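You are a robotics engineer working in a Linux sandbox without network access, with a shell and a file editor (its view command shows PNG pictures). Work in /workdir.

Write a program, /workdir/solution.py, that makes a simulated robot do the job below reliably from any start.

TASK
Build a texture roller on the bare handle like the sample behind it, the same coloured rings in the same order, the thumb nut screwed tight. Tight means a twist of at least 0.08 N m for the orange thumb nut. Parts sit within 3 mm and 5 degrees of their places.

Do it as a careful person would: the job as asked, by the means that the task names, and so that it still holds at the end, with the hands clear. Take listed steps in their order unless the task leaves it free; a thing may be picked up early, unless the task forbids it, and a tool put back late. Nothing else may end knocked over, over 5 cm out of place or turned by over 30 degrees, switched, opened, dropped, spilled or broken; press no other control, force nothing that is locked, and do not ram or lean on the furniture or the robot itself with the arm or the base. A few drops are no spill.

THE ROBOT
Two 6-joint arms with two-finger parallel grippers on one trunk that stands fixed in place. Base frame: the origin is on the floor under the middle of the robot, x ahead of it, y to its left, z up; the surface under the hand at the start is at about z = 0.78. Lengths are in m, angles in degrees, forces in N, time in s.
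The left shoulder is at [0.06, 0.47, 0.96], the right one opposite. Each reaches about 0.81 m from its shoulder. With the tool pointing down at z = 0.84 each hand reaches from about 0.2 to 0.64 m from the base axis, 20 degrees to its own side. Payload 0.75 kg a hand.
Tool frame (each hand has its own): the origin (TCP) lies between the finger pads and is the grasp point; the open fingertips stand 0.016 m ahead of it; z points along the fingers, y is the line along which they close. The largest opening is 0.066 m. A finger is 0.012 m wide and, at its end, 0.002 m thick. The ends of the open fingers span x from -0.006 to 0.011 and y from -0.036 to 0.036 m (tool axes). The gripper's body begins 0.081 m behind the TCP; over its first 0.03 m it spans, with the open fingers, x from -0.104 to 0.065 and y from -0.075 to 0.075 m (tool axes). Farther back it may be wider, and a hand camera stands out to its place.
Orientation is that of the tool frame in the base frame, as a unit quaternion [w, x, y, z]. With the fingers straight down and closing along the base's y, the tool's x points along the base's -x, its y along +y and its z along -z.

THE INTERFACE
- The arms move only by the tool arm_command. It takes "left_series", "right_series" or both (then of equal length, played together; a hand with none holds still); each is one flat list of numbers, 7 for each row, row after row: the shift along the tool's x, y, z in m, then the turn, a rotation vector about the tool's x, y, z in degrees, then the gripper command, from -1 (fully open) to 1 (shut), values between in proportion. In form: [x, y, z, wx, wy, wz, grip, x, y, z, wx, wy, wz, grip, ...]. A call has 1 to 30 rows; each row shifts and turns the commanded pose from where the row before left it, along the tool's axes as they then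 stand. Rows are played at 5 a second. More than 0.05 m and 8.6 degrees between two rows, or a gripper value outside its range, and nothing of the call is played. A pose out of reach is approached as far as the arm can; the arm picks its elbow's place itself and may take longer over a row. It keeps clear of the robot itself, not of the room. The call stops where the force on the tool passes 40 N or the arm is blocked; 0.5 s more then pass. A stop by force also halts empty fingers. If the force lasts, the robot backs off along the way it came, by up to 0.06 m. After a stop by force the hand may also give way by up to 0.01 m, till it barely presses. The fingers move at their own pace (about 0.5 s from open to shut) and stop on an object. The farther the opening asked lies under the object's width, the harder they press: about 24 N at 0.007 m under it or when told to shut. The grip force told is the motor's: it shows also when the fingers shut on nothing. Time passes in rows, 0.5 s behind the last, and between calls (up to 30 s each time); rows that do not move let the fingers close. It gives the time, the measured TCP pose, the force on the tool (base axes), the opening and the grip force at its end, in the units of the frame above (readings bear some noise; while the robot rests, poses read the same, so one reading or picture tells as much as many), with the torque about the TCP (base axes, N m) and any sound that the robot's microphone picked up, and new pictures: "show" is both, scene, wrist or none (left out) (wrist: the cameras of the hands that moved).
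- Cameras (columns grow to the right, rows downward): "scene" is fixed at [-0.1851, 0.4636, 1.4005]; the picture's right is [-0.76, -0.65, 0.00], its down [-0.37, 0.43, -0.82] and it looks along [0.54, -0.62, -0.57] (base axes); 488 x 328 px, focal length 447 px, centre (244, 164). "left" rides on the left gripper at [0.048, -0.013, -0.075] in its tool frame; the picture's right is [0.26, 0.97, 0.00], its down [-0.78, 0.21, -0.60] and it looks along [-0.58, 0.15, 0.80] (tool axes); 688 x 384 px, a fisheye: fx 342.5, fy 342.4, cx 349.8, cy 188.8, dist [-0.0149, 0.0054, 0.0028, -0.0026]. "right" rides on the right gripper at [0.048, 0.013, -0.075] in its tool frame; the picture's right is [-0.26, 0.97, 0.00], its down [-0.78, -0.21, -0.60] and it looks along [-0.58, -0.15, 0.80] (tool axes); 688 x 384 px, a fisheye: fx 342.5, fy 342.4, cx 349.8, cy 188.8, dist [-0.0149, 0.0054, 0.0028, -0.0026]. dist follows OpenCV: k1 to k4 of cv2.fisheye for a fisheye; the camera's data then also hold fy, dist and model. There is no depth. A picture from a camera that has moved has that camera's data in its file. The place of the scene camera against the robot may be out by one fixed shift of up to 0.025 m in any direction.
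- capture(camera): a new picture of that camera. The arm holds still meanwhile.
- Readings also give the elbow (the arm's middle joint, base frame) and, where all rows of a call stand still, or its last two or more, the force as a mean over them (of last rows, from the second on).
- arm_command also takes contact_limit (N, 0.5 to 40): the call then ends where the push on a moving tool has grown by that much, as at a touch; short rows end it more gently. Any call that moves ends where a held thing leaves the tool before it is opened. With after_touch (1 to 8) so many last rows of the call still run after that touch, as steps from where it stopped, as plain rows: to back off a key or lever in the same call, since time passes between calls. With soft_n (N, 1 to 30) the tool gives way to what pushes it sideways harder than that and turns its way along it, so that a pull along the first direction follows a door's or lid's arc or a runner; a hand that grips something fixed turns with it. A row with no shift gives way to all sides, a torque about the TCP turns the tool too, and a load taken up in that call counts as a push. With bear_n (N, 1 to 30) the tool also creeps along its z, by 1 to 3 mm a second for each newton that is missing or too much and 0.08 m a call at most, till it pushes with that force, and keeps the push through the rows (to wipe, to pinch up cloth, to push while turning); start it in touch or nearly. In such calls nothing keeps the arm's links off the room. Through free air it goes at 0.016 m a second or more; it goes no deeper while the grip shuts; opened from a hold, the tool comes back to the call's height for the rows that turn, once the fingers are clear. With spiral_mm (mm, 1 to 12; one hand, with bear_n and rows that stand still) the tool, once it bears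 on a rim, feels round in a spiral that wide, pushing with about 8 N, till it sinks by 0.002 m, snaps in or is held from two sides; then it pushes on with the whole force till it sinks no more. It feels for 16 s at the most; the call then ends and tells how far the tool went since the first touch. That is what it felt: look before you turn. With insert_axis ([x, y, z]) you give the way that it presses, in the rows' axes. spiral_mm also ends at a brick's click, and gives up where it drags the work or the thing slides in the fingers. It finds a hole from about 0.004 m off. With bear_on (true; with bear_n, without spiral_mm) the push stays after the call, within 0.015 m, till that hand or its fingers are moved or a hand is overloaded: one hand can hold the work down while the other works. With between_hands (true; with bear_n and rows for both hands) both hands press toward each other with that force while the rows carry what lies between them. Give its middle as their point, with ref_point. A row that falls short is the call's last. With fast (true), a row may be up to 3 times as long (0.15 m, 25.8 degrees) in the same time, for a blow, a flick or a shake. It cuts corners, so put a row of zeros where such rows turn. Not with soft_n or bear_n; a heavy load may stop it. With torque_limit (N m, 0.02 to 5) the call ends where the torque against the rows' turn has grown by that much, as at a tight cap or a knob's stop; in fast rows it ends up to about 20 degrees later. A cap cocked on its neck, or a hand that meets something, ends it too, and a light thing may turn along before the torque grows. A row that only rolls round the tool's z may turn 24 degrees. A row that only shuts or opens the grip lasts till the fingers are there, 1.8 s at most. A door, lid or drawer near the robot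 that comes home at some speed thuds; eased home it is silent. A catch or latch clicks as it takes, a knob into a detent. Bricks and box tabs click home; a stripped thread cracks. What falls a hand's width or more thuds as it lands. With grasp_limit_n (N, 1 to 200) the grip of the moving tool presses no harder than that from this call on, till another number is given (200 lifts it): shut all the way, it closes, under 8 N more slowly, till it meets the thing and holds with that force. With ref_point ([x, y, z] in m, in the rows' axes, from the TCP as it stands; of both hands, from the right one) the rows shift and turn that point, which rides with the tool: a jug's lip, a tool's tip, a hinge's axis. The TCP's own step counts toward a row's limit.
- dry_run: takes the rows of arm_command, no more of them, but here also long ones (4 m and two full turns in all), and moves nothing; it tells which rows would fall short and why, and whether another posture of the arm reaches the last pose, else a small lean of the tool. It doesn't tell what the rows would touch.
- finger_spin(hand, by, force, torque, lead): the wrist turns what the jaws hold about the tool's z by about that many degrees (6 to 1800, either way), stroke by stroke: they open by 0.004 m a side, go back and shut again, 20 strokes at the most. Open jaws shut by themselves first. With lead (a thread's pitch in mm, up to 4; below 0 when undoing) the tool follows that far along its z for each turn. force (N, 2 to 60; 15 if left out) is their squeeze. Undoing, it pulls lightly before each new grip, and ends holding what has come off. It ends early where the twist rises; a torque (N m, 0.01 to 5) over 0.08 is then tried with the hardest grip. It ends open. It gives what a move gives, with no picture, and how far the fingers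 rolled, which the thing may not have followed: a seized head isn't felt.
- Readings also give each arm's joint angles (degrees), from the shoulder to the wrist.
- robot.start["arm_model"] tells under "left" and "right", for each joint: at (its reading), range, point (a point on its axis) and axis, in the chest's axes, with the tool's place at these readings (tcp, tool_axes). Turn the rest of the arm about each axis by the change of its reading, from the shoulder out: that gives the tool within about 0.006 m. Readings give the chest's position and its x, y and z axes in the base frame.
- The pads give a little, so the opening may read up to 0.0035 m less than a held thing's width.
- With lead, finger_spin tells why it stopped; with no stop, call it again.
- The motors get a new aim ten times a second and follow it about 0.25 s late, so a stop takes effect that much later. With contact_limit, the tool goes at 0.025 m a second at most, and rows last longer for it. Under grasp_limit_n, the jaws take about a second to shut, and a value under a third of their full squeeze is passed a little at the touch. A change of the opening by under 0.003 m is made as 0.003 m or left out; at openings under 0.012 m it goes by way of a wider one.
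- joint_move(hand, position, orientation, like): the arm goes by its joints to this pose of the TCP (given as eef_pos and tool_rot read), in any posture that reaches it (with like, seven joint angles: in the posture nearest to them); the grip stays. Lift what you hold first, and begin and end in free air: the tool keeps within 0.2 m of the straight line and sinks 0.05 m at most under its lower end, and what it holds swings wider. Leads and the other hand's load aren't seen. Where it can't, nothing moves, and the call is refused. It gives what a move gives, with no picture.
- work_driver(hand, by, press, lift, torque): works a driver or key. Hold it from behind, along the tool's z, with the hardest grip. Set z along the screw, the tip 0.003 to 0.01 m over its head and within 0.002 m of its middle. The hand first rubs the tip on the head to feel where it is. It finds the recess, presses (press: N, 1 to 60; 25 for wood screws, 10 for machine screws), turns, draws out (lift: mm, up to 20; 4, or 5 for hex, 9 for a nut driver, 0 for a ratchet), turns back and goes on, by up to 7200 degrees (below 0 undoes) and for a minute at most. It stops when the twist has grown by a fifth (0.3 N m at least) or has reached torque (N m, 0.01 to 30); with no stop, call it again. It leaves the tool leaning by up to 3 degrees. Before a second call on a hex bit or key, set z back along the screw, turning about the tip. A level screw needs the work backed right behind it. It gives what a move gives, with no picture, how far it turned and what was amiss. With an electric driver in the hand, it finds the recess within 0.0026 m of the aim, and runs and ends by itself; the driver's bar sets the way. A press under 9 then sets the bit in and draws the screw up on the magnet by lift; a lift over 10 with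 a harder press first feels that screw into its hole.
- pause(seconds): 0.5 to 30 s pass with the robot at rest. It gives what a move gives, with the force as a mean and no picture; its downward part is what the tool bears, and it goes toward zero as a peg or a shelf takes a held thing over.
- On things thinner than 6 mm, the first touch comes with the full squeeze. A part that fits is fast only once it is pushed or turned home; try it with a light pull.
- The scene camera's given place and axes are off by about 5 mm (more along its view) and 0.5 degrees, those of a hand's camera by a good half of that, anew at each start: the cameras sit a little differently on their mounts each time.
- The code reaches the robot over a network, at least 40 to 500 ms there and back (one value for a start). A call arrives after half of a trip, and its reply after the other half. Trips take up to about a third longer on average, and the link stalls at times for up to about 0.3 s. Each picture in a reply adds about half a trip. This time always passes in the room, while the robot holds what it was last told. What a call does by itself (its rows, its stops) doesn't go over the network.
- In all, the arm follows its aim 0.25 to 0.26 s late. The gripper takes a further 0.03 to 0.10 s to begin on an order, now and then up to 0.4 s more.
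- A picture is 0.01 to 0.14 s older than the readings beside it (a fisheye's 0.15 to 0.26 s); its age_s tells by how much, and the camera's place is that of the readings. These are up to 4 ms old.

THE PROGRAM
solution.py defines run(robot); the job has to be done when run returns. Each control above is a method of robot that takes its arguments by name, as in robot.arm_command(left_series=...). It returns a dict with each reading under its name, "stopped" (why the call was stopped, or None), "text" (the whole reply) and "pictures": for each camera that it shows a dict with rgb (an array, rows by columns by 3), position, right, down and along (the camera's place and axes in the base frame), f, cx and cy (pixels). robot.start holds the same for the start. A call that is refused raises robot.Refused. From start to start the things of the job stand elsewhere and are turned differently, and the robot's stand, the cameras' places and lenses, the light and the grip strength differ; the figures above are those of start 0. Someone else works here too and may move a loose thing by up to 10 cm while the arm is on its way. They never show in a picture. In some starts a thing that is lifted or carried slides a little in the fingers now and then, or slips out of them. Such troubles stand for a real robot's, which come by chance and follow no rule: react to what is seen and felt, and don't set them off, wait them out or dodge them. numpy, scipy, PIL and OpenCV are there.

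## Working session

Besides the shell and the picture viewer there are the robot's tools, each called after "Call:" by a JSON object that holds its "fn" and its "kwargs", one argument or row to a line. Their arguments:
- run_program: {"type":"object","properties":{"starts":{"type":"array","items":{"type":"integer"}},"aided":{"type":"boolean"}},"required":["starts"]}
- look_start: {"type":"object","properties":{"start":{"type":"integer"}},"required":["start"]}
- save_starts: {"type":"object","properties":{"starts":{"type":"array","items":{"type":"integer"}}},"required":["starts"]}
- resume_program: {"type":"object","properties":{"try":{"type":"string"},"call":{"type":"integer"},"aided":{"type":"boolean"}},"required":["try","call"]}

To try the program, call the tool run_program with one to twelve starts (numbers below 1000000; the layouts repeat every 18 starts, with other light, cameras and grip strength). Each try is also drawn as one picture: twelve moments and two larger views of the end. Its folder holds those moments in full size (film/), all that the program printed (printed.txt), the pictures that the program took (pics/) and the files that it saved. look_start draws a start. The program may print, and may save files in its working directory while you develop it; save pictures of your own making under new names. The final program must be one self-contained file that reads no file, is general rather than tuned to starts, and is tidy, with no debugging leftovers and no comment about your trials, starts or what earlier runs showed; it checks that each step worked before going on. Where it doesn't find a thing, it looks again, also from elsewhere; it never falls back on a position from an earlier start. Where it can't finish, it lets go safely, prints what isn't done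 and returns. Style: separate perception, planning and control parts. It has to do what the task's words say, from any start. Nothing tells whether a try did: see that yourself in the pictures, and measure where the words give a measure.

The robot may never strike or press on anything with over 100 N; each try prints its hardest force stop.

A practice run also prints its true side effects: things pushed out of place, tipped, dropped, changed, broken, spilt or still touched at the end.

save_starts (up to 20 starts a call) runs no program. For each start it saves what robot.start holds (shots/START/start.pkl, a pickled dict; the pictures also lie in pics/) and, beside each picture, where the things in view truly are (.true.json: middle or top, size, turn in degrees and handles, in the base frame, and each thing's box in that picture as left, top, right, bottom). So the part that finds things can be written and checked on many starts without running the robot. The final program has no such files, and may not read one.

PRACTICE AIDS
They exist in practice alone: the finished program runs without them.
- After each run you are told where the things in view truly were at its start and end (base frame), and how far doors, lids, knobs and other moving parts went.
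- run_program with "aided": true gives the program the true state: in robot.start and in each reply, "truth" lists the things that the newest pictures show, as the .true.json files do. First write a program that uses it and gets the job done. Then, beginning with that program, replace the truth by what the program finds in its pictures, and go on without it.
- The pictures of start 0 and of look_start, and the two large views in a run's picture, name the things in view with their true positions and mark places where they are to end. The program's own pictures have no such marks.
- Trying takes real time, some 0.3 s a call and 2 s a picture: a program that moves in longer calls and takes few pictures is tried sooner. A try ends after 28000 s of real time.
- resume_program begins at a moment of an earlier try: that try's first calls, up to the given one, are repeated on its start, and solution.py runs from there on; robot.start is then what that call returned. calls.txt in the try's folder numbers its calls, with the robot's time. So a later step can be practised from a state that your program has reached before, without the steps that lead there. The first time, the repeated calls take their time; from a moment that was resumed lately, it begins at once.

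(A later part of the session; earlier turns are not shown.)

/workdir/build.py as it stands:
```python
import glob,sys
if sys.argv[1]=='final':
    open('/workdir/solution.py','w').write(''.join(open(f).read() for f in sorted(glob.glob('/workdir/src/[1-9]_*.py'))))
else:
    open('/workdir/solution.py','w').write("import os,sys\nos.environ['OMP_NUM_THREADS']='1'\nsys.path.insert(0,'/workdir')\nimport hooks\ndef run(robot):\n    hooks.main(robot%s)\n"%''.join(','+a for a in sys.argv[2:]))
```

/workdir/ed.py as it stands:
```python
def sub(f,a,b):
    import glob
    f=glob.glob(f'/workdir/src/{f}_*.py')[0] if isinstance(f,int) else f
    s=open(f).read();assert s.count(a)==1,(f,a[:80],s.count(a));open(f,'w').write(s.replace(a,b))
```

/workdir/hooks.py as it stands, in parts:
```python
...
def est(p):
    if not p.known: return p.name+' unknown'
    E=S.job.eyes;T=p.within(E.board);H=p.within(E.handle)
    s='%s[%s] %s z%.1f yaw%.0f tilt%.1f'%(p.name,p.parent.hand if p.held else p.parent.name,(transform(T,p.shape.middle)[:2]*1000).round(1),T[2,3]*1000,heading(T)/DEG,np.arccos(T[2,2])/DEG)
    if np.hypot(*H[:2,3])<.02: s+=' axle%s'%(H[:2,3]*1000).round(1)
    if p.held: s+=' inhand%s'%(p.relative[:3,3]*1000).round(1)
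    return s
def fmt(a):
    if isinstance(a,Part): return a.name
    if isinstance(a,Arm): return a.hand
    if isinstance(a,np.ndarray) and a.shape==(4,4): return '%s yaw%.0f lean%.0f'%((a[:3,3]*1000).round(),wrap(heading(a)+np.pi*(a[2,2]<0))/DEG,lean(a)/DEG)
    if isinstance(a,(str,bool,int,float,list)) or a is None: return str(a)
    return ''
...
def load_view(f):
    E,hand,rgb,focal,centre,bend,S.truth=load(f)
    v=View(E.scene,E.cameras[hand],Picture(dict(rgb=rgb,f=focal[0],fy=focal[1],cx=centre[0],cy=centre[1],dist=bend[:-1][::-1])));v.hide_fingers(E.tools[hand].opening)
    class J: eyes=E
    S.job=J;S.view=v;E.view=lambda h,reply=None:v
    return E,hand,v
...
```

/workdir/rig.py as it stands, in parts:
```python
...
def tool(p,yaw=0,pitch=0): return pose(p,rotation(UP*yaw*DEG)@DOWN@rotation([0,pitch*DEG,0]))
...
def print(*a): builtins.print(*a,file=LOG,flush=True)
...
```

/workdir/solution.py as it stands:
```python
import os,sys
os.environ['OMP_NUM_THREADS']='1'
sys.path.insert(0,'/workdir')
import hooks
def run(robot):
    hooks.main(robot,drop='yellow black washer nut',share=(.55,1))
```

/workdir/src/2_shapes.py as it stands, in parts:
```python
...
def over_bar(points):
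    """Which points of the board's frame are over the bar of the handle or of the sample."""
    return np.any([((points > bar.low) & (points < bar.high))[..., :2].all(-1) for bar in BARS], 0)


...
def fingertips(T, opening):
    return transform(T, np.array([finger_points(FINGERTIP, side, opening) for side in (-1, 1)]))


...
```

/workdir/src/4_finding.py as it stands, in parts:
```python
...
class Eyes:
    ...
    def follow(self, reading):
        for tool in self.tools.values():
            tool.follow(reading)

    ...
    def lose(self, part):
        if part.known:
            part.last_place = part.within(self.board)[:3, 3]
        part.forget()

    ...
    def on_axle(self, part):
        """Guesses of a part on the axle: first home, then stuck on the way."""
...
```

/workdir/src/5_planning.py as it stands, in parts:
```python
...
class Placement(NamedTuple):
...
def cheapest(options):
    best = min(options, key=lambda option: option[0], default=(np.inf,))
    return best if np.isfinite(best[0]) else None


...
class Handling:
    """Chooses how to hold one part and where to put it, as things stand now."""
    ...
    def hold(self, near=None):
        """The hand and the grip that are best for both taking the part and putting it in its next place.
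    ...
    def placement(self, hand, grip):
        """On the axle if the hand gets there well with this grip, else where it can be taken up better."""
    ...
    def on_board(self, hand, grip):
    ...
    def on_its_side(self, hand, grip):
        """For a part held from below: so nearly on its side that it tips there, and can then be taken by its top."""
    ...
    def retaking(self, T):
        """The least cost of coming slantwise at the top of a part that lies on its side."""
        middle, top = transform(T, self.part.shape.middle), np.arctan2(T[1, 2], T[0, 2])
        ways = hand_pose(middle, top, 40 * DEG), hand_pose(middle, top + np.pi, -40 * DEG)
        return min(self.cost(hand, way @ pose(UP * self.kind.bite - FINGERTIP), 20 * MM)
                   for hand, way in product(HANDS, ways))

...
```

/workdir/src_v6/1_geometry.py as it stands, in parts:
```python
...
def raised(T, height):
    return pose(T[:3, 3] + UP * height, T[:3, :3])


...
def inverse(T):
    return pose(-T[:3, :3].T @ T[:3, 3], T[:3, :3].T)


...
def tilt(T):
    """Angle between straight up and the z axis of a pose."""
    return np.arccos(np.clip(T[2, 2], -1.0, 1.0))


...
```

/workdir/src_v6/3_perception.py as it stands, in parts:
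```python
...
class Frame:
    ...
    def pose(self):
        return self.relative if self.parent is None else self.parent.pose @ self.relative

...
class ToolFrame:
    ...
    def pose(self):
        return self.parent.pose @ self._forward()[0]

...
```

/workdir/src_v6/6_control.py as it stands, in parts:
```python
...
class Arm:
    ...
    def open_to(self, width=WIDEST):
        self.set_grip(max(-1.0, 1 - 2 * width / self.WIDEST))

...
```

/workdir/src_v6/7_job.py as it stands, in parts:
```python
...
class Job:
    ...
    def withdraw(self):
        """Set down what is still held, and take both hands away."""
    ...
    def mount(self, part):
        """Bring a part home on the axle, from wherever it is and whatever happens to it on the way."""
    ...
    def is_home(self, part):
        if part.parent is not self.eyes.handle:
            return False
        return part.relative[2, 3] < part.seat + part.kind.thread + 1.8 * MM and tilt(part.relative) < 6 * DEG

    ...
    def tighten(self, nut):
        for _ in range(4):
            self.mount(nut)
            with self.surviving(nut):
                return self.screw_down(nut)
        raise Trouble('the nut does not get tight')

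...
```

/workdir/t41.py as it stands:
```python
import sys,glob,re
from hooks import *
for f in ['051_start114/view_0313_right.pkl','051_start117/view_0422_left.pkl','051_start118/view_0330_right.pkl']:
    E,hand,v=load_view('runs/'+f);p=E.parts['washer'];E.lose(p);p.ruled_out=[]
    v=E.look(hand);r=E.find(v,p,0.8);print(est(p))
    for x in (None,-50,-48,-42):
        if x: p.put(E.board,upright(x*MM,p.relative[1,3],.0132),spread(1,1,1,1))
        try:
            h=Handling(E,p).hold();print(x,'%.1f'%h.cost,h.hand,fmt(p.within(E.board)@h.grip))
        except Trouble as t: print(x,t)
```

```bash
cd /workdir && cat > p3.py <<'E'
from ed import sub
sub(5,'''        if tilt(grip) < 73 * DEG:
            return self.on_its_side(hand, grip)
        direct = self.on_axle(hand, grip)
        if direct and direct.cost < self.DETOUR:
            return direct
        return cheapest(option for option in (direct, self.on_board(hand, grip)) if option)
''','''        direct = self.on_axle(hand, grip) if tilt(grip) > 73 * DEG else None
        if direct and direct.cost < self.DETOUR:
            return direct
        return cheapest(option for option in (direct, self.aside(hand, grip)) if option)

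    def aside(self, hand, grip):
        """Upright on the board; on its side only if it is held from below, or crosswise for want of room."""
        options = [self.on_board(hand, grip)] if tilt(grip) > 73 * DEG else []
        if tilt(grip) < 115 * DEG:
            options.append(self.on_its_side(hand, grip))
        return cheapest(option for option in options if option)
''')
sub(5,'''        """For a part held from below: so nearly on its side that it tips there, and can then be taken by its top."""''','''        """So nearly on its side that it tips there, and can then be taken by its top."""''')
sub(5,'''                options.append(Placement(cost + self.retaking(board.pose @ place), board, place))''','''                options.append(Placement(5 * self.DETOUR + cost + self.retaking(board.pose @ place), board, place))''')
sub(5,'''            cost = ((T - ideal)[2, 3] / (2 * MM)) ** 2 + 4 * slantwise
''','''            cost = ((T - ideal)[2, 3] / (2 * MM)) ** 2 + 4 * slantwise + 15 * self.straddles_bar(T)
''')
sub(5,'''    def cost(self, hand, T, rise):
''','''    def straddles_bar(self, T):
        """Whether the fingers might close on a bar, and not on the thin part that lies on it."""
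        tips = fingertips(self.into_board @ T, self.kind.opening)
        return tips[:, 2].min() < (BAR_HEIGHT + 3) * MM and over_bar(tips.mean(0)) and not over_bar(tips).all()

    def cost(self, hand, T, rise):
''')
sub(7,'''(handling.on_board(hand, inverse(part.relative)) or''','''(handling.aside(hand, inverse(part.relative)) or''')
E
python p3.py; python t41.py; cat > t42.py <<'E'
import sys,glob,re
from hooks import *
for f,n in [('052_start114/view_0413_right.pkl','nut'),('052_start114/view_0451_right.pkl','nut'),('052_start120/view_0027_right.pkl','core'),('052_start117/view_0145_right.pkl','yellow'),('037_start95/view_0386_right.pkl','nut')]:
    fs=glob.glob('runs/'+f.rsplit('_',1)[0]+'_*')
    E,hand,v=load_view(fs[0]);p=E.parts[n];print(est(p));t=time.process_time()
    H=Handling(E,p);h=H.hold();pl=H.placement(h.hand,h.grip);print('%.1f'%h.cost,h.hand,fmt(p.pose@h.grip),'->','%.1f'%pl.cost,pl.base.name,fmt(pl.place),fmt(pl.base.pose@pl.place@h.grip),'%.1fs'%(time.process_time()-t))
E
python t42.py
```

```text
washer[board] [-45.2 -27. ] z13.2 yaw0 tilt0.0
None 14.3 right [-42. -26.  30.] yaw15 lean0
-50 14.0 right [-48. -24.  30.] yaw45 lean0
-48 14.2 right [-45. -26.  30.] yaw15 lean0
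-42 14.3 right [-39. -26.  30.] yaw15 lean0
washer[board] [-44.2  -4.6] z13.2 yaw0 tilt0.0
None 20.3 right [-38. -11.  29.] yaw-45 lean30
-50 13.5 right [-48. -14.  29.] yaw-75 lean30
-48 14.0 right [-48.  -8.  32.] yaw90 lean30
-42 20.2 right [-35. -11.  29.] yaw-45 lean30
washer[board] [-45.9 -45.9] z13.3 yaw-0 tilt0.1
None 15.9 right [-43. -45.  30.] yaw15 lean0
-50 13.7 right [-48. -55.  29.] yaw-75 lean30
-48 15.0 right [-48. -55.  29.] yaw-90 lean30
-42 16.5 right [-39. -45.  30.] yaw15 lean0
nut[board] [-8.3 -5.8] z12.3 yaw-52 tilt91.4
27.7 right [368. -38. 814.] yaw127 lean9 -> 24.8 board [ -90. -243.   15.] yaw30 lean77 [ 291. -269.  814.] yaw29 lean3 2.6s
nut[board] [-8.8 -9.5] z12.5 yaw-47 tilt91.1
27.1 right [368. -42. 814.] yaw126 lean9 -> 24.8 board [ -90. -243.   15.] yaw30 lean77 [ 292. -269.  815.] yaw29 lean3 2.9s
core[board] [ -76.6 -335.6] z12.1 yaw97 tilt98.7
18.4 right [ 398. -332.  804.] yaw91 lean34 -> 13.0 handle [ 0.  0. 95.] yaw0 lean0 [411.  63. 932.] yaw-180 lean65 6.7s
yellow[board] [-3.6 61.5] z23.0 yaw174 tilt89.3
16.7 right [360.  83. 824.] yaw49 lean34 -> 9.7 handle [ 0.  0. 75.] yaw123 lean0 [323.  55. 874.] yaw-57 lean55 11.1s
nut[board] [-128.4 -333.4] z6.1 yaw180 tilt178.0
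36.2 right [ 398. -301.  800.] yaw151 lean35 -> 30.9 board [-132. -328.    6.] yaw9 lean77 [ 388. -289.  800.] yaw122 lean40 6.6s
```

```bash
cd /workdir && cat > p4.py <<'E'
from ed import sub
sub(5,'''        """Whether the fingers might close on a bar, and not on the thin part that lies on it."""''','''        """Whether the fingers might close on a bar, and not on the part that lies on it."""''')
sub(5,'''(BAR_HEIGHT + 3) * MM and''','''(BAR_HEIGHT + 8) * MM and''')
E
python p4.py; python t41.py; cat tight.py; cat tight.json | head -20; ls runs/052_start114/job_* runs/052_start118/job_* runs/052_start120/job_*
```

```text
washer[board] [-45.2 -27. ] z13.2 yaw0 tilt0.0
None 14.3 right [-42. -26.  30.] yaw15 lean0
-50 14.0 right [-48. -24.  30.] yaw45 lean0
-48 14.2 right [-45. -26.  30.] yaw15 lean0
-42 14.3 right [-39. -26.  30.] yaw15 lean0
washer[board] [-44.2  -4.6] z13.2 yaw0 tilt0.0
None 26.3 left [-45.  -1.  30.] yaw105 lean0
-50 19.7 left [-50.  -1.  30.] yaw90 lean0
-48 19.8 left [-48.  -1.  30.] yaw90 lean0
-42 26.2 left [-42.  -1.  30.] yaw90 lean0
washer[board] [-45.9 -45.9] z13.3 yaw-0 tilt0.1
None 15.9 right [-43. -45.  30.] yaw15 lean0
-50 16.3 right [-52. -43.  30.] yaw135 lean0
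-48 16.5 right [-45. -45.  30.] yaw15 lean0
-42 16.5 right [-39. -45.  30.] yaw15 lean0
# practice: put a part down at tight spots, then let the job take it from there
cfg=json.load(open('/workdir/tight.json'));E=j.eyes;p=E.parts[cfg['part']]
def put_at(x,y):
    was=p.relative;z=float(floor_height(np.array([x,y,0])*MM,-5*MM))
    p.put(E.board,upright(x*MM,y*MM,z,0.1),spread(1,1,1,1));H=Handling(E,p);h=H.hold();target=p.pose@h.grip;out=H.way_out(target)
    say('TARGET',x,y,'%.1f'%h.cost,h.hand,fmt(target),'out',out*1000)
    p.put(E.board,was,spread(1,.5,.5,2));H=Handling(E,p)
    grips=[upright(0,0,0,a)@h.grip for a in np.arange(0,360,90 if p.name=='core' else 15)*DEG]
    g=min(grips,key=lambda g:H.cost(h.hand,p.pose@g,.02))
    if not np.isfinite(H.cost(h.hand,p.pose@g,.02)): raise Trouble('script: cannot take with that grip')
    arm=j.arms[h.hand];arm.open_to(p.kind.opening);j.travel(h.hand,raised(p.pose@g,.045));E.watch(h.hand,p)
    g=min([upright(0,0,0,a)@h.grip for a in np.arange(0,360,90 if p.name=='core' else 5)*DEG],key=lambda g:np.linalg.norm(difference(p.pose@g,arm.tool.pose)[3:]))
    j.take(arm,p,p.pose@g)
    T=pose(out)@target;j.travel(h.hand,raised(T,.12));E.watch(h.hand,p);arm.creep(raised(T,.05));E.watch(h.hand,p);arm.creep(raised(T,.004))
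    arm.settle(raised(target,.002),aside=1.5*MM,above=np.inf,below=3*MM)
    arm.settle(target,aside=2*MM,above=.8*MM,below=np.inf,slack=8*MM)
    w=p.within(E.board);arm.open_to(p.kind.opening);p.put(E.board,upright(w[0,3],w[1,3],z,heading(w)),spread(2,.5,.5,3))
    arm.follow(j.routes.rise(arm.tool,.03));E.watch(h.hand,p);say('PUT',est(p),tr(p.name));j.park(h.hand);E.lose(p)
deliver=Job.deliver
class Done(Exception): pass
for k,(x,y) in enumerate(cfg['spots']):
    try: put_at(x,y)
    except Trouble as t:
        say('SCRIPT',t)
        if p.held: j.set_aside(p)
        continue
    if k+1<len(cfg['spots']):
        def aside(self,part): self.set_aside(part);raise Done
        Job.deliver=aside
        try: j.mount(p)
        except Done: pass
        Job.deliver=deliver;j.arms['left'].follow(j.routes.rise(E.tools['left'],.02));j.arms['right'].follow(j.routes.rise(E.tools['right'],.02))
    else: j.mount(p)
    say('AFTER',k,{n:(t['tilt'],t['centre']) for n,t in S.truth.items() if n in('sample roller','bare roller handle')})
j.withdraw()
{"part":"yellow","spots":[[45,66],[104,82],[22,52],[-2,40],[-84,62]]}
runs/052_start114/job_black_240.pkl
runs/052_start114/job_blue_46.pkl
runs/052_start114/job_core_18.pkl
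runs/052_start114/job_disc_295.pkl
runs/052_start114/job_green_206.pkl
runs/052_start114/job_nut_392.pkl
runs/052_start114/job_nut_614.pkl
runs/052_start114/job_red_172.pkl
runs/052_start114/job_washer_330.pkl
runs/052_start114/job_yellow_112.pkl
runs/052_start118/job_black_214.pkl
runs/052_start118/job_blue_48.pkl
runs/052_start118/job_core_18.pkl
runs/052_start118/job_disc_272.pkl
runs/052_start118/job_green_168.pkl
runs/052_start118/job_nut_469.pkl
runs/052_start118/job_nut_525.pkl
runs/052_start118/job_red_136.pkl
runs/052_start118/job_washer_294.pkl
runs/052_start118/job_yellow_81.pkl
runs/052_start120/job_black_213.pkl
runs/052_start120/job_blue_50.pkl
runs/052_start120/job_core_14.pkl
runs/052_start120/job_disc_295.pkl
runs/052_start120/job_green_179.pkl
runs/052_start120/job_nut_388.pkl
runs/052_start120/job_nut_452.pkl
runs/052_start120/job_red_148.pkl
runs/052_start120/job_washer_325.pkl
runs/052_start120/job_yellow_88.pkl
```

```bash
cd /workdir && cat > late.py <<'E'
E=j.eyes;E.follow(S.robot.start)
for a in j.arms.values(): a.command=raised(a.tool.read_pose,.003);a.grip=0;a.open_to()
for n in ['core',*j.order,'disc','washer','nut']:
    p=E.parts[n]
    if not j.is_home(p): E.lose(p);j.mount(p)
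say('twist',j.tighten(E.parts['nut']));j.withdraw()
E
python build.py dev "state='/workdir/runs/052_start114/job_nut_392.pkl'" "script='late.py'"; sed -n 403,408p runs/052_start114/calls.txt | cut -c1-150
```

```text
403 573.2 s arm_command
404 574.8 s arm_command
405 576.2 s arm_command
406 580.5 s arm_command
407 584.7 s arm_command
408 585.9 s arm_command
```

Call:
{"fn": "resume_program", "kwargs": {
  "try": "052_start114",
  "call": 405,
  "aided": true
}}

```text
start 114: the program ran to its end; ended at 946 s after 182 calls; force stops 0; side effects: none; picture: runs/053_start114/film.png
truly, at the start (base frame, m): square core middle [0.342, -0.246, 0.822], turned -39.0 degrees; blue texture ring middle [0.368, 0.203, 0.795], turned -90.0 degrees; yellow texture ring middle [0.446, 0.123, 0.795], turned -90.0 degrees; red texture ring middle [0.29, 0.203, 0.795], turned -90.0 degrees; green texture ring middle [0.29, 0.123, 0.795], turned -90.0 degrees; black texture ring middle [0.446, 0.203, 0.795], turned -90.0 degrees; white end disc middle [0.418, -0.257, 0.799], turned -90.0 degrees; steel washer middle [0.323, -0.193, 0.798], turned -90.0 degrees; orange thumb nut middle [0.375, -0.324, 0.787], turned -23.0 degrees; sample roller middle [0.446, -0.049, 0.842], turned -90.0 degrees; bare roller handle middle [0.318, -0.053, 0.84], turned -90.0 degrees; roller board middle [0.368, -0.025, 0.79], turned -90.0 degrees; purple texture ring middle [0.368, 0.123, 0.795], turned -90.0 degrees; black marker middle [0.553, -0.298, 0.788], turned -137.0 degrees; ochre paint tube cap middle [0.613, -0.24, 0.799], turned 118.0 degrees; white paper scrap middle [0.604, -0.196, 0.78], its own corners [[0.57, -0.192, 0.78], [0.578, -0.256, 0.78],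 [0.633, -0.18, 0.78], [0.633, -0.153, 0.78]], 100% lying open
truly, at the end (base frame, m): square core middle [0.318, 0.015, 0.84], turned -49.0 degrees; blue texture ring middle [0.318, 0.015, 0.818], turned -139.0 degrees; yellow texture ring middle [0.318, 0.015, 0.83], turned -49.0 degrees; red texture ring middle [0.318, 0.015, 0.842], turned -49.0 degrees; green texture ring middle [0.318, 0.015, 0.854], turned -139.0 degrees; black texture ring middle [0.318, 0.015, 0.866], turned -49.0 degrees; white end disc middle [0.318, 0.014, 0.875], turned -121.0 degrees; orange thumb nut middle [0.318, 0.015, 0.888], turned -41.0 degrees; purple texture ring middle [0.368, 0.122, 0.795], turned -90.0 degrees; black marker middle [0.553, -0.298, 0.788], turned -137.0 degrees; bare roller handle middle [0.318, -0.053, 0.84], turned -90.0 degrees; ochre paint tube cap middle [0.613, -0.24, 0.799], turned 118.0 degrees; roller board middle [0.368, -0.026, 0.79], turned -90.0 degrees; white paper scrap middle [0.604, -0.196, 0.78], its own corners [[0.57, -0.192, 0.78], [0.578, -0.256, 0.78], [0.633, -0.18, 0.78], [0.633, -0.153, 0.78]], 100% lying open; sample roller middle [0.446, -0.05, 0.842], turned -90.0 degrees
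571 twist 0.2466542621886501
574 end cpu 49
```

```bash
cd /workdir && ./lg 053_start114 390 490 " (deliver|mount|stock|travel|settled) " | head -40;  python build.py dev "state='/workdir/runs/052_start118/job_washer_294.pkl'" "script='late.py'"
```

```text
394 search nut
396 find False nut unknown b0.00 TRUE [-10 -5] z[-4 30] yaw39.0 tilt90
398 find True nut[board] [-8.6 -6.2] z12.4 yaw68 tilt90.1 b0.93 TRUE [-10 -5] z[-4 30] yaw39.0 tilt90
398 confirm nut 0.8
400 watch False nut unknown b0.00 fix0.64 TRUE [-10 -5] z[-4 30] yaw39.0 tilt90
402 find True nut[board] [-146.5 -438.9] z3.6 yaw-178 tilt90.1 b0.87 TRUE [-10 -5] z[-4 30] yaw39.0 tilt90
402 confirm nut 0.8
404 watch False nut unknown b0.00 fix0.64 TRUE [-10 -5] z[-4 30] yaw39.0 tilt90
406 find False nut unknown b0.00 TRUE [-10 -5] z[-4 30] yaw39.0 tilt90
408 find True nut[board] [-8.4 -5.8] z12.4 yaw-49 tilt91.7 b1.00 TRUE [-10 -5] z[-4 30] yaw39.0 tilt90
408 confirm nut 0.8
410 watch False nut unknown b0.00 fix0.64 TRUE [-10 -5] z[-4 30] yaw39.0 tilt90
413 find False nut unknown b0.00 TRUE [-10 -5] z[-4 30] yaw39.0 tilt90
416 find False nut unknown b0.00 TRUE [-10 -5] z[-4 30] yaw39.0 tilt90
418 find False nut unknown b0.00 TRUE [-10 -5] z[-4 30] yaw39.0 tilt90
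420 find True nut[board] [-9.4 -5.3] z12.3 yaw-47 tilt90.3 b1.01 TRUE [-10 -5] z[-4 30] yaw39.0 tilt90
420 confirm nut 0.8
422 watch True nut[board] [-9.5 -5 ] z12.0 yaw133 tilt87.7 b0.84 fix0.65 TRUE [-10 -5] z[-4 30] yaw39.0 tilt90
422 pick nut
422 hold 28.1 right [368 -35 814] yaw131 lean7 -> 25.5 board [-102 -231 15] yaw30 lean77 tool [282 -255 814] yaw29 lean8
425 watch True nut[board] [-9.8 -4.6] z10.5 yaw-101 tilt91.1 b0.93 fix0.65 TRUE [-10 -5] z[-4 30] yaw39.0 tilt90
425 hold 29.8 right [367 -34 812] yaw127 lean4 -> 25.5 board [-102 -231 15] yaw30 lean77 tool [282 -255 814] yaw29 lean8
425 take right nut [367 -34 812] yaw127 lean4
427 watch True nut[board] [-9.4 -5.1] z11.5 yaw-134 tilt90.3 b0.81 fix0.67 TRUE [-10 -5] z[-4 30] yaw39.0 tilt90
435 shut 24.3
435 set_down nut [-102 -231 15] yaw24 lean77
438 watch True nut[right] [-95 -224.1] z36.1 yaw-159 tilt103.7 inhand[11.7 0.1 13.7] b1.01 fix0.67 TRUE [-96 -224] z[17 51] yaw-25.0 tilt102
446 pick nut
446 hold 20.9 right [279 -253 814] yaw-158 lean36 -> 16.1 handle [0 0 98] yaw135 lean0 tool [336 -1 895] yaw-62 lean70
449 watch True nut[board] [-94.4 -230.5] z12.0 yaw90 tilt88.9 b1.02 fix0.72 TRUE [-100 -229] z[-3 29] yaw-61.0 tilt90
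449 hold 15.1 right [282 -255 813] yaw-162 lean36 -> 10.1 handle [0 0 98] yaw135 lean0 tool [335 -1 898] yaw-62 lean55
449 take right nut [282 -255 813] yaw-162 lean36
451 watch True nut[board] [-95.9 -230.3] z13.0 yaw106 tilt89.9 b0.94 fix0.66 TRUE [-100 -229] z[-3 29] yaw-61.0 tilt90
457 shut 24.8
457 thread_on nut [0 0 98] yaw135 lean0
460 watch True nut[right] [-50.8 43.7] z125.8 yaw134 tilt0.5 axle[-1.3 2.9] inhand[-2.7 0 15.8] b0.97 fix0.57 TRUE [-52 44] z[124 139] yaw-41.0 tilt1
464 watch True nut[right] [-50.3 40.5] z108.9 yaw135 tilt0.2 axle[-0.8 -0.4] inhand[-2.7 0.2 15.8] b1.01 fix0.67 TRUE [-51 41] z[108 122] yaw-41.0 tilt0
474 watch True nut[right] [-49.1 40.3] z98.8 yaw135 tilt0.8 axle[0.5 -0.6] inhand[-2.7 0.2 15.4] b1.06 fix0.74 TRUE [-51 41] z[98 113] yaw-41.0 tilt1
477 watch True nut[handle] [-48.8 40.1] z98.7 yaw-1 tilt0.4 axle[0.6 -0.8] b1.03 fix0.71 TRUE [-50 40] z[98 112] yaw-41.0 tilt0
477 MOUNTED nut[handle] [-48.8 40.1] z98.7 yaw-1 tilt0.4 axle[0.6 -0.8] TRUE [-50 40] z[98 112] yaw-41.0 tilt0 cpu 41
```

Call:
{"fn": "resume_program", "kwargs": {
  "try": "052_start118",
  "call": 308,
  "aided": true
}}

```text
start 118: the program ran to its end; ended at 830 s after 195 calls; force stops 0; side effects: none; picture: runs/054_start118/film.png
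truly, at the start (base frame, m): square core middle [0.386, -0.005, 0.822], turned -65.0 degrees; blue texture ring middle [0.368, 0.203, 0.795], turned -90.0 degrees; yellow texture ring middle [0.446, 0.123, 0.795], turned -90.0 degrees; red texture ring middle [0.29, 0.203, 0.795], turned -90.0 degrees; green texture ring middle [0.29, 0.123, 0.795], turned -90.0 degrees; black texture ring middle [0.446, 0.203, 0.795], turned -90.0 degrees; white end disc middle [0.418, -0.257, 0.799], turned -90.0 degrees; steel washer middle [0.323, -0.193, 0.798], turned -90.0 degrees; orange thumb nut middle [0.341, -0.338, 0.787], turned -159.0 degrees; purple texture ring middle [0.368, 0.123, 0.795], turned -90.0 degrees; sample roller middle [0.446, -0.049, 0.842], turned -90.0 degrees; bare roller handle middle [0.318, -0.053, 0.84], turned -90.0 degrees; roller board middle [0.368, -0.025, 0.79], turned -90.0 degrees; sponge middle [0.64, 0.185, 0.796]; black ink pad lid middle [0.593, -0.124, 0.794], turned -138.0 degrees; black ink pad middle [0.593, -0.124, 0.787], turned -138.0 degrees
truly, at the end (base frame, m): blue texture ring middle [0.317, 0.015, 0.818], turned -153.0 degrees; yellow texture ring middle [0.317, 0.015, 0.83], turned -153.0 degrees; red texture ring middle [0.317, 0.015, 0.842], turned -63.0 degrees; green texture ring middle [0.317, 0.015, 0.854], turned -153.0 degrees; black texture ring middle [0.316, 0.015, 0.866], turned 117.0 degrees; white end disc middle [0.317, 0.015, 0.875], turned -43.0 degrees; orange thumb nut middle [0.317, 0.015, 0.888], turned -119.0 degrees; purple texture ring middle [0.368, 0.123, 0.795], turned -91.0 degrees; black marker middle [0.553, -0.298, 0.788], turned -137.0 degrees; bare roller handle middle [0.316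, -0.052, 0.84], turned -91.0 degrees; ochre paint tube cap middle [0.613, -0.24, 0.799], turned 118.0 degrees; white paper scrap middle [0.604, -0.196, 0.78], its own corners [[0.57, -0.191, 0.78], [0.578, -0.256, 0.78], [0.633, -0.18, 0.78], [0.633, -0.153, 0.78]], 100% lying open; roller board middle [0.366, -0.025, 0.79], turned -91.0 degrees; sample roller middle [0.444, -0.049, 0.842], turned -90.0 degrees; paint palette middle [0.675, -0.353, 0.788], turned -89.0 degrees
486 twist 0.4347176679413984
489 end cpu 24
```

```bash
cd /workdir && ./lg 054_start118 290 345 " (deliver|mount|stock|travel) " | head -24; cd runs/053_start114; python - <<'E'
import cv2,numpy as np
a=[cv2.resize(cv2.imread(f),None,fx=.7,fy=.7) for f in ('o0400_nut.jpg','o0402_find.jpg','o0410_nut.jpg','o0422_nut.jpg')]
cv2.imwrite('/workdir/v/m.jpg',np.vstack([np.hstack(a[:2]),np.hstack(a[2:])]))
E
```

```text
296 search washer
298 find False washer unknown b0.00 TRUE [-49 -24] z[14 17] yaw-49.0 tilt0
300 find False washer unknown b0.00 TRUE [-49 -24] z[14 17] yaw-49.0 tilt0
302 find False washer unknown b0.00 TRUE [-49 -24] z[14 17] yaw-49.0 tilt0
304 find False washer unknown b0.00 TRUE [-49 -24] z[14 17] yaw-49.0 tilt0
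306 find True washer[board] [-47.9 -24.3] z13.3 yaw-0 tilt0.1 b1.12 TRUE [-49 -24] z[14 17] yaw-49.0 tilt0
306 confirm washer 0.8
308 watch True washer[board] [-48 -24] z13.1 yaw-0 tilt0.0 b1.02 fix0.61 TRUE [-49 -24] z[14 17] yaw-49.0 tilt0
308 pick washer
308 hold 13.6 right [316 -51 817] yaw179 lean0 -> 0.3 handle [0 0 95] yaw-105 lean0 tool [318 17 899] yaw75 lean0
311 watch True washer[board] [-48.5 -24 ] z13.3 yaw-0 tilt0.1 b1.13 fix0.53 TRUE [-49 -24] z[14 17] yaw-49.0 tilt0
311 hold 13.4 right [315 -51 818] yaw179 lean0 -> 0.3 handle [0 0 95] yaw-90 lean0 tool [317 17 899] yaw90 lean0
311 take right washer [315 -51 818] yaw179 lean0
322 settled 11 [0.2 -0.3 2 ] q[60 36 80 -3 64 -118]
325 settled 3 [0.4 -0 0.7] q[60 36 81 -2 63 -119]
326 watch True washer[board] [-48.6 -24.2] z13.5 yaw0 tilt0.2 b1.10 fix0.53 TRUE [-49 -24] z[14 17] yaw-49.0 tilt0
326 settled 0 [0.8 0.6 6.4] q[60 36 81 -2 63 -119]
329 settled 2 [-0.4 0.7 0.4] q[60 38 81 -2 61 -118]
330 shut 18.5
330 thread_on washer [0 0 95] yaw-75 lean0
332 watch True washer[right] [-48.6 39.9] z123.0 yaw-75 tilt0.6 axle[1.9 -0.7] inhand[3.4 -0.2 16.9] b0.98 fix0.64 TRUE [-48 40] z[123 126] yaw-123.0 tilt0
335 settled 2 [0 0.6 0.9] q[64 45 48 -3 87 -40]
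336 watch True washer[right] [-51 40.9] z110.3 yaw-74 tilt0.5 axle[-0.5 0.2] inhand[3.5 -0.2 16.8] b0.98 fix0.63 TRUE [-51 41] z[110 114] yaw-123.0 tilt1
340 settled 4 [-0.3 -0.2 -1.2] q[64 45 51 -3 84 -40]
```

View /workdir/v/m.jpg

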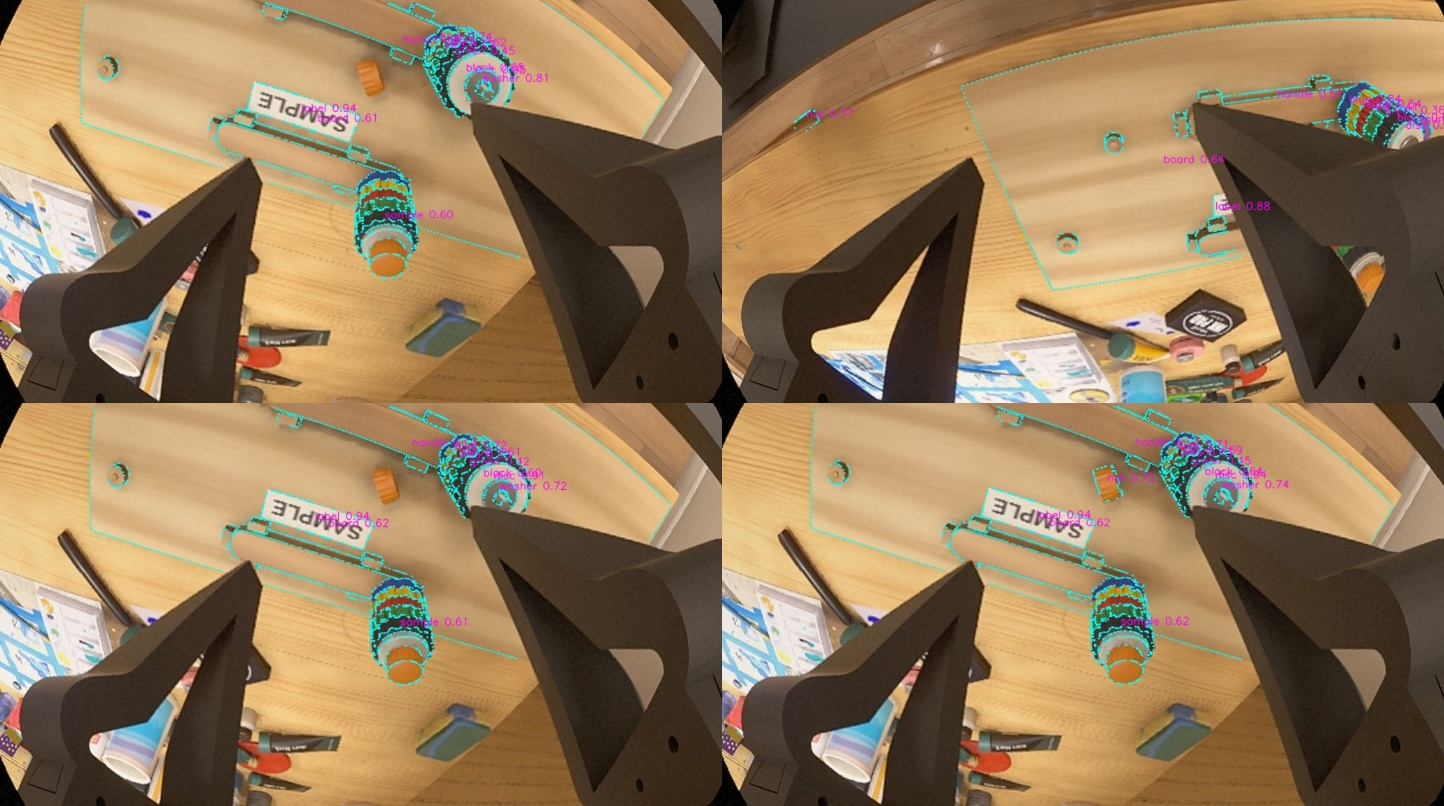

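```bash
cd /workdir && python build.py final && python -m py_compile solution.py && awk 'length>120{print FILENAME": "FNR}' solution.py; grep -nE "open\(|pickle|import |truth|hooks|TODO|XXX" solution.py; python -m pyflakes solution.py 2>&1 | head; wc -l solution.py; cp solution.py cand_v7.py; rm -rf src_v7; cp -r src src_v7
```

```text
7:from contextlib import contextmanager
8:from functools import cache, cached_property, partial
9:from itertools import chain, islice, product
10:from typing import NamedTuple
12:import cv2
13:import numpy as np
14:from scipy.spatial.transform import Rotation
python3.13: No module named pyflakes
2229 solution.py
```

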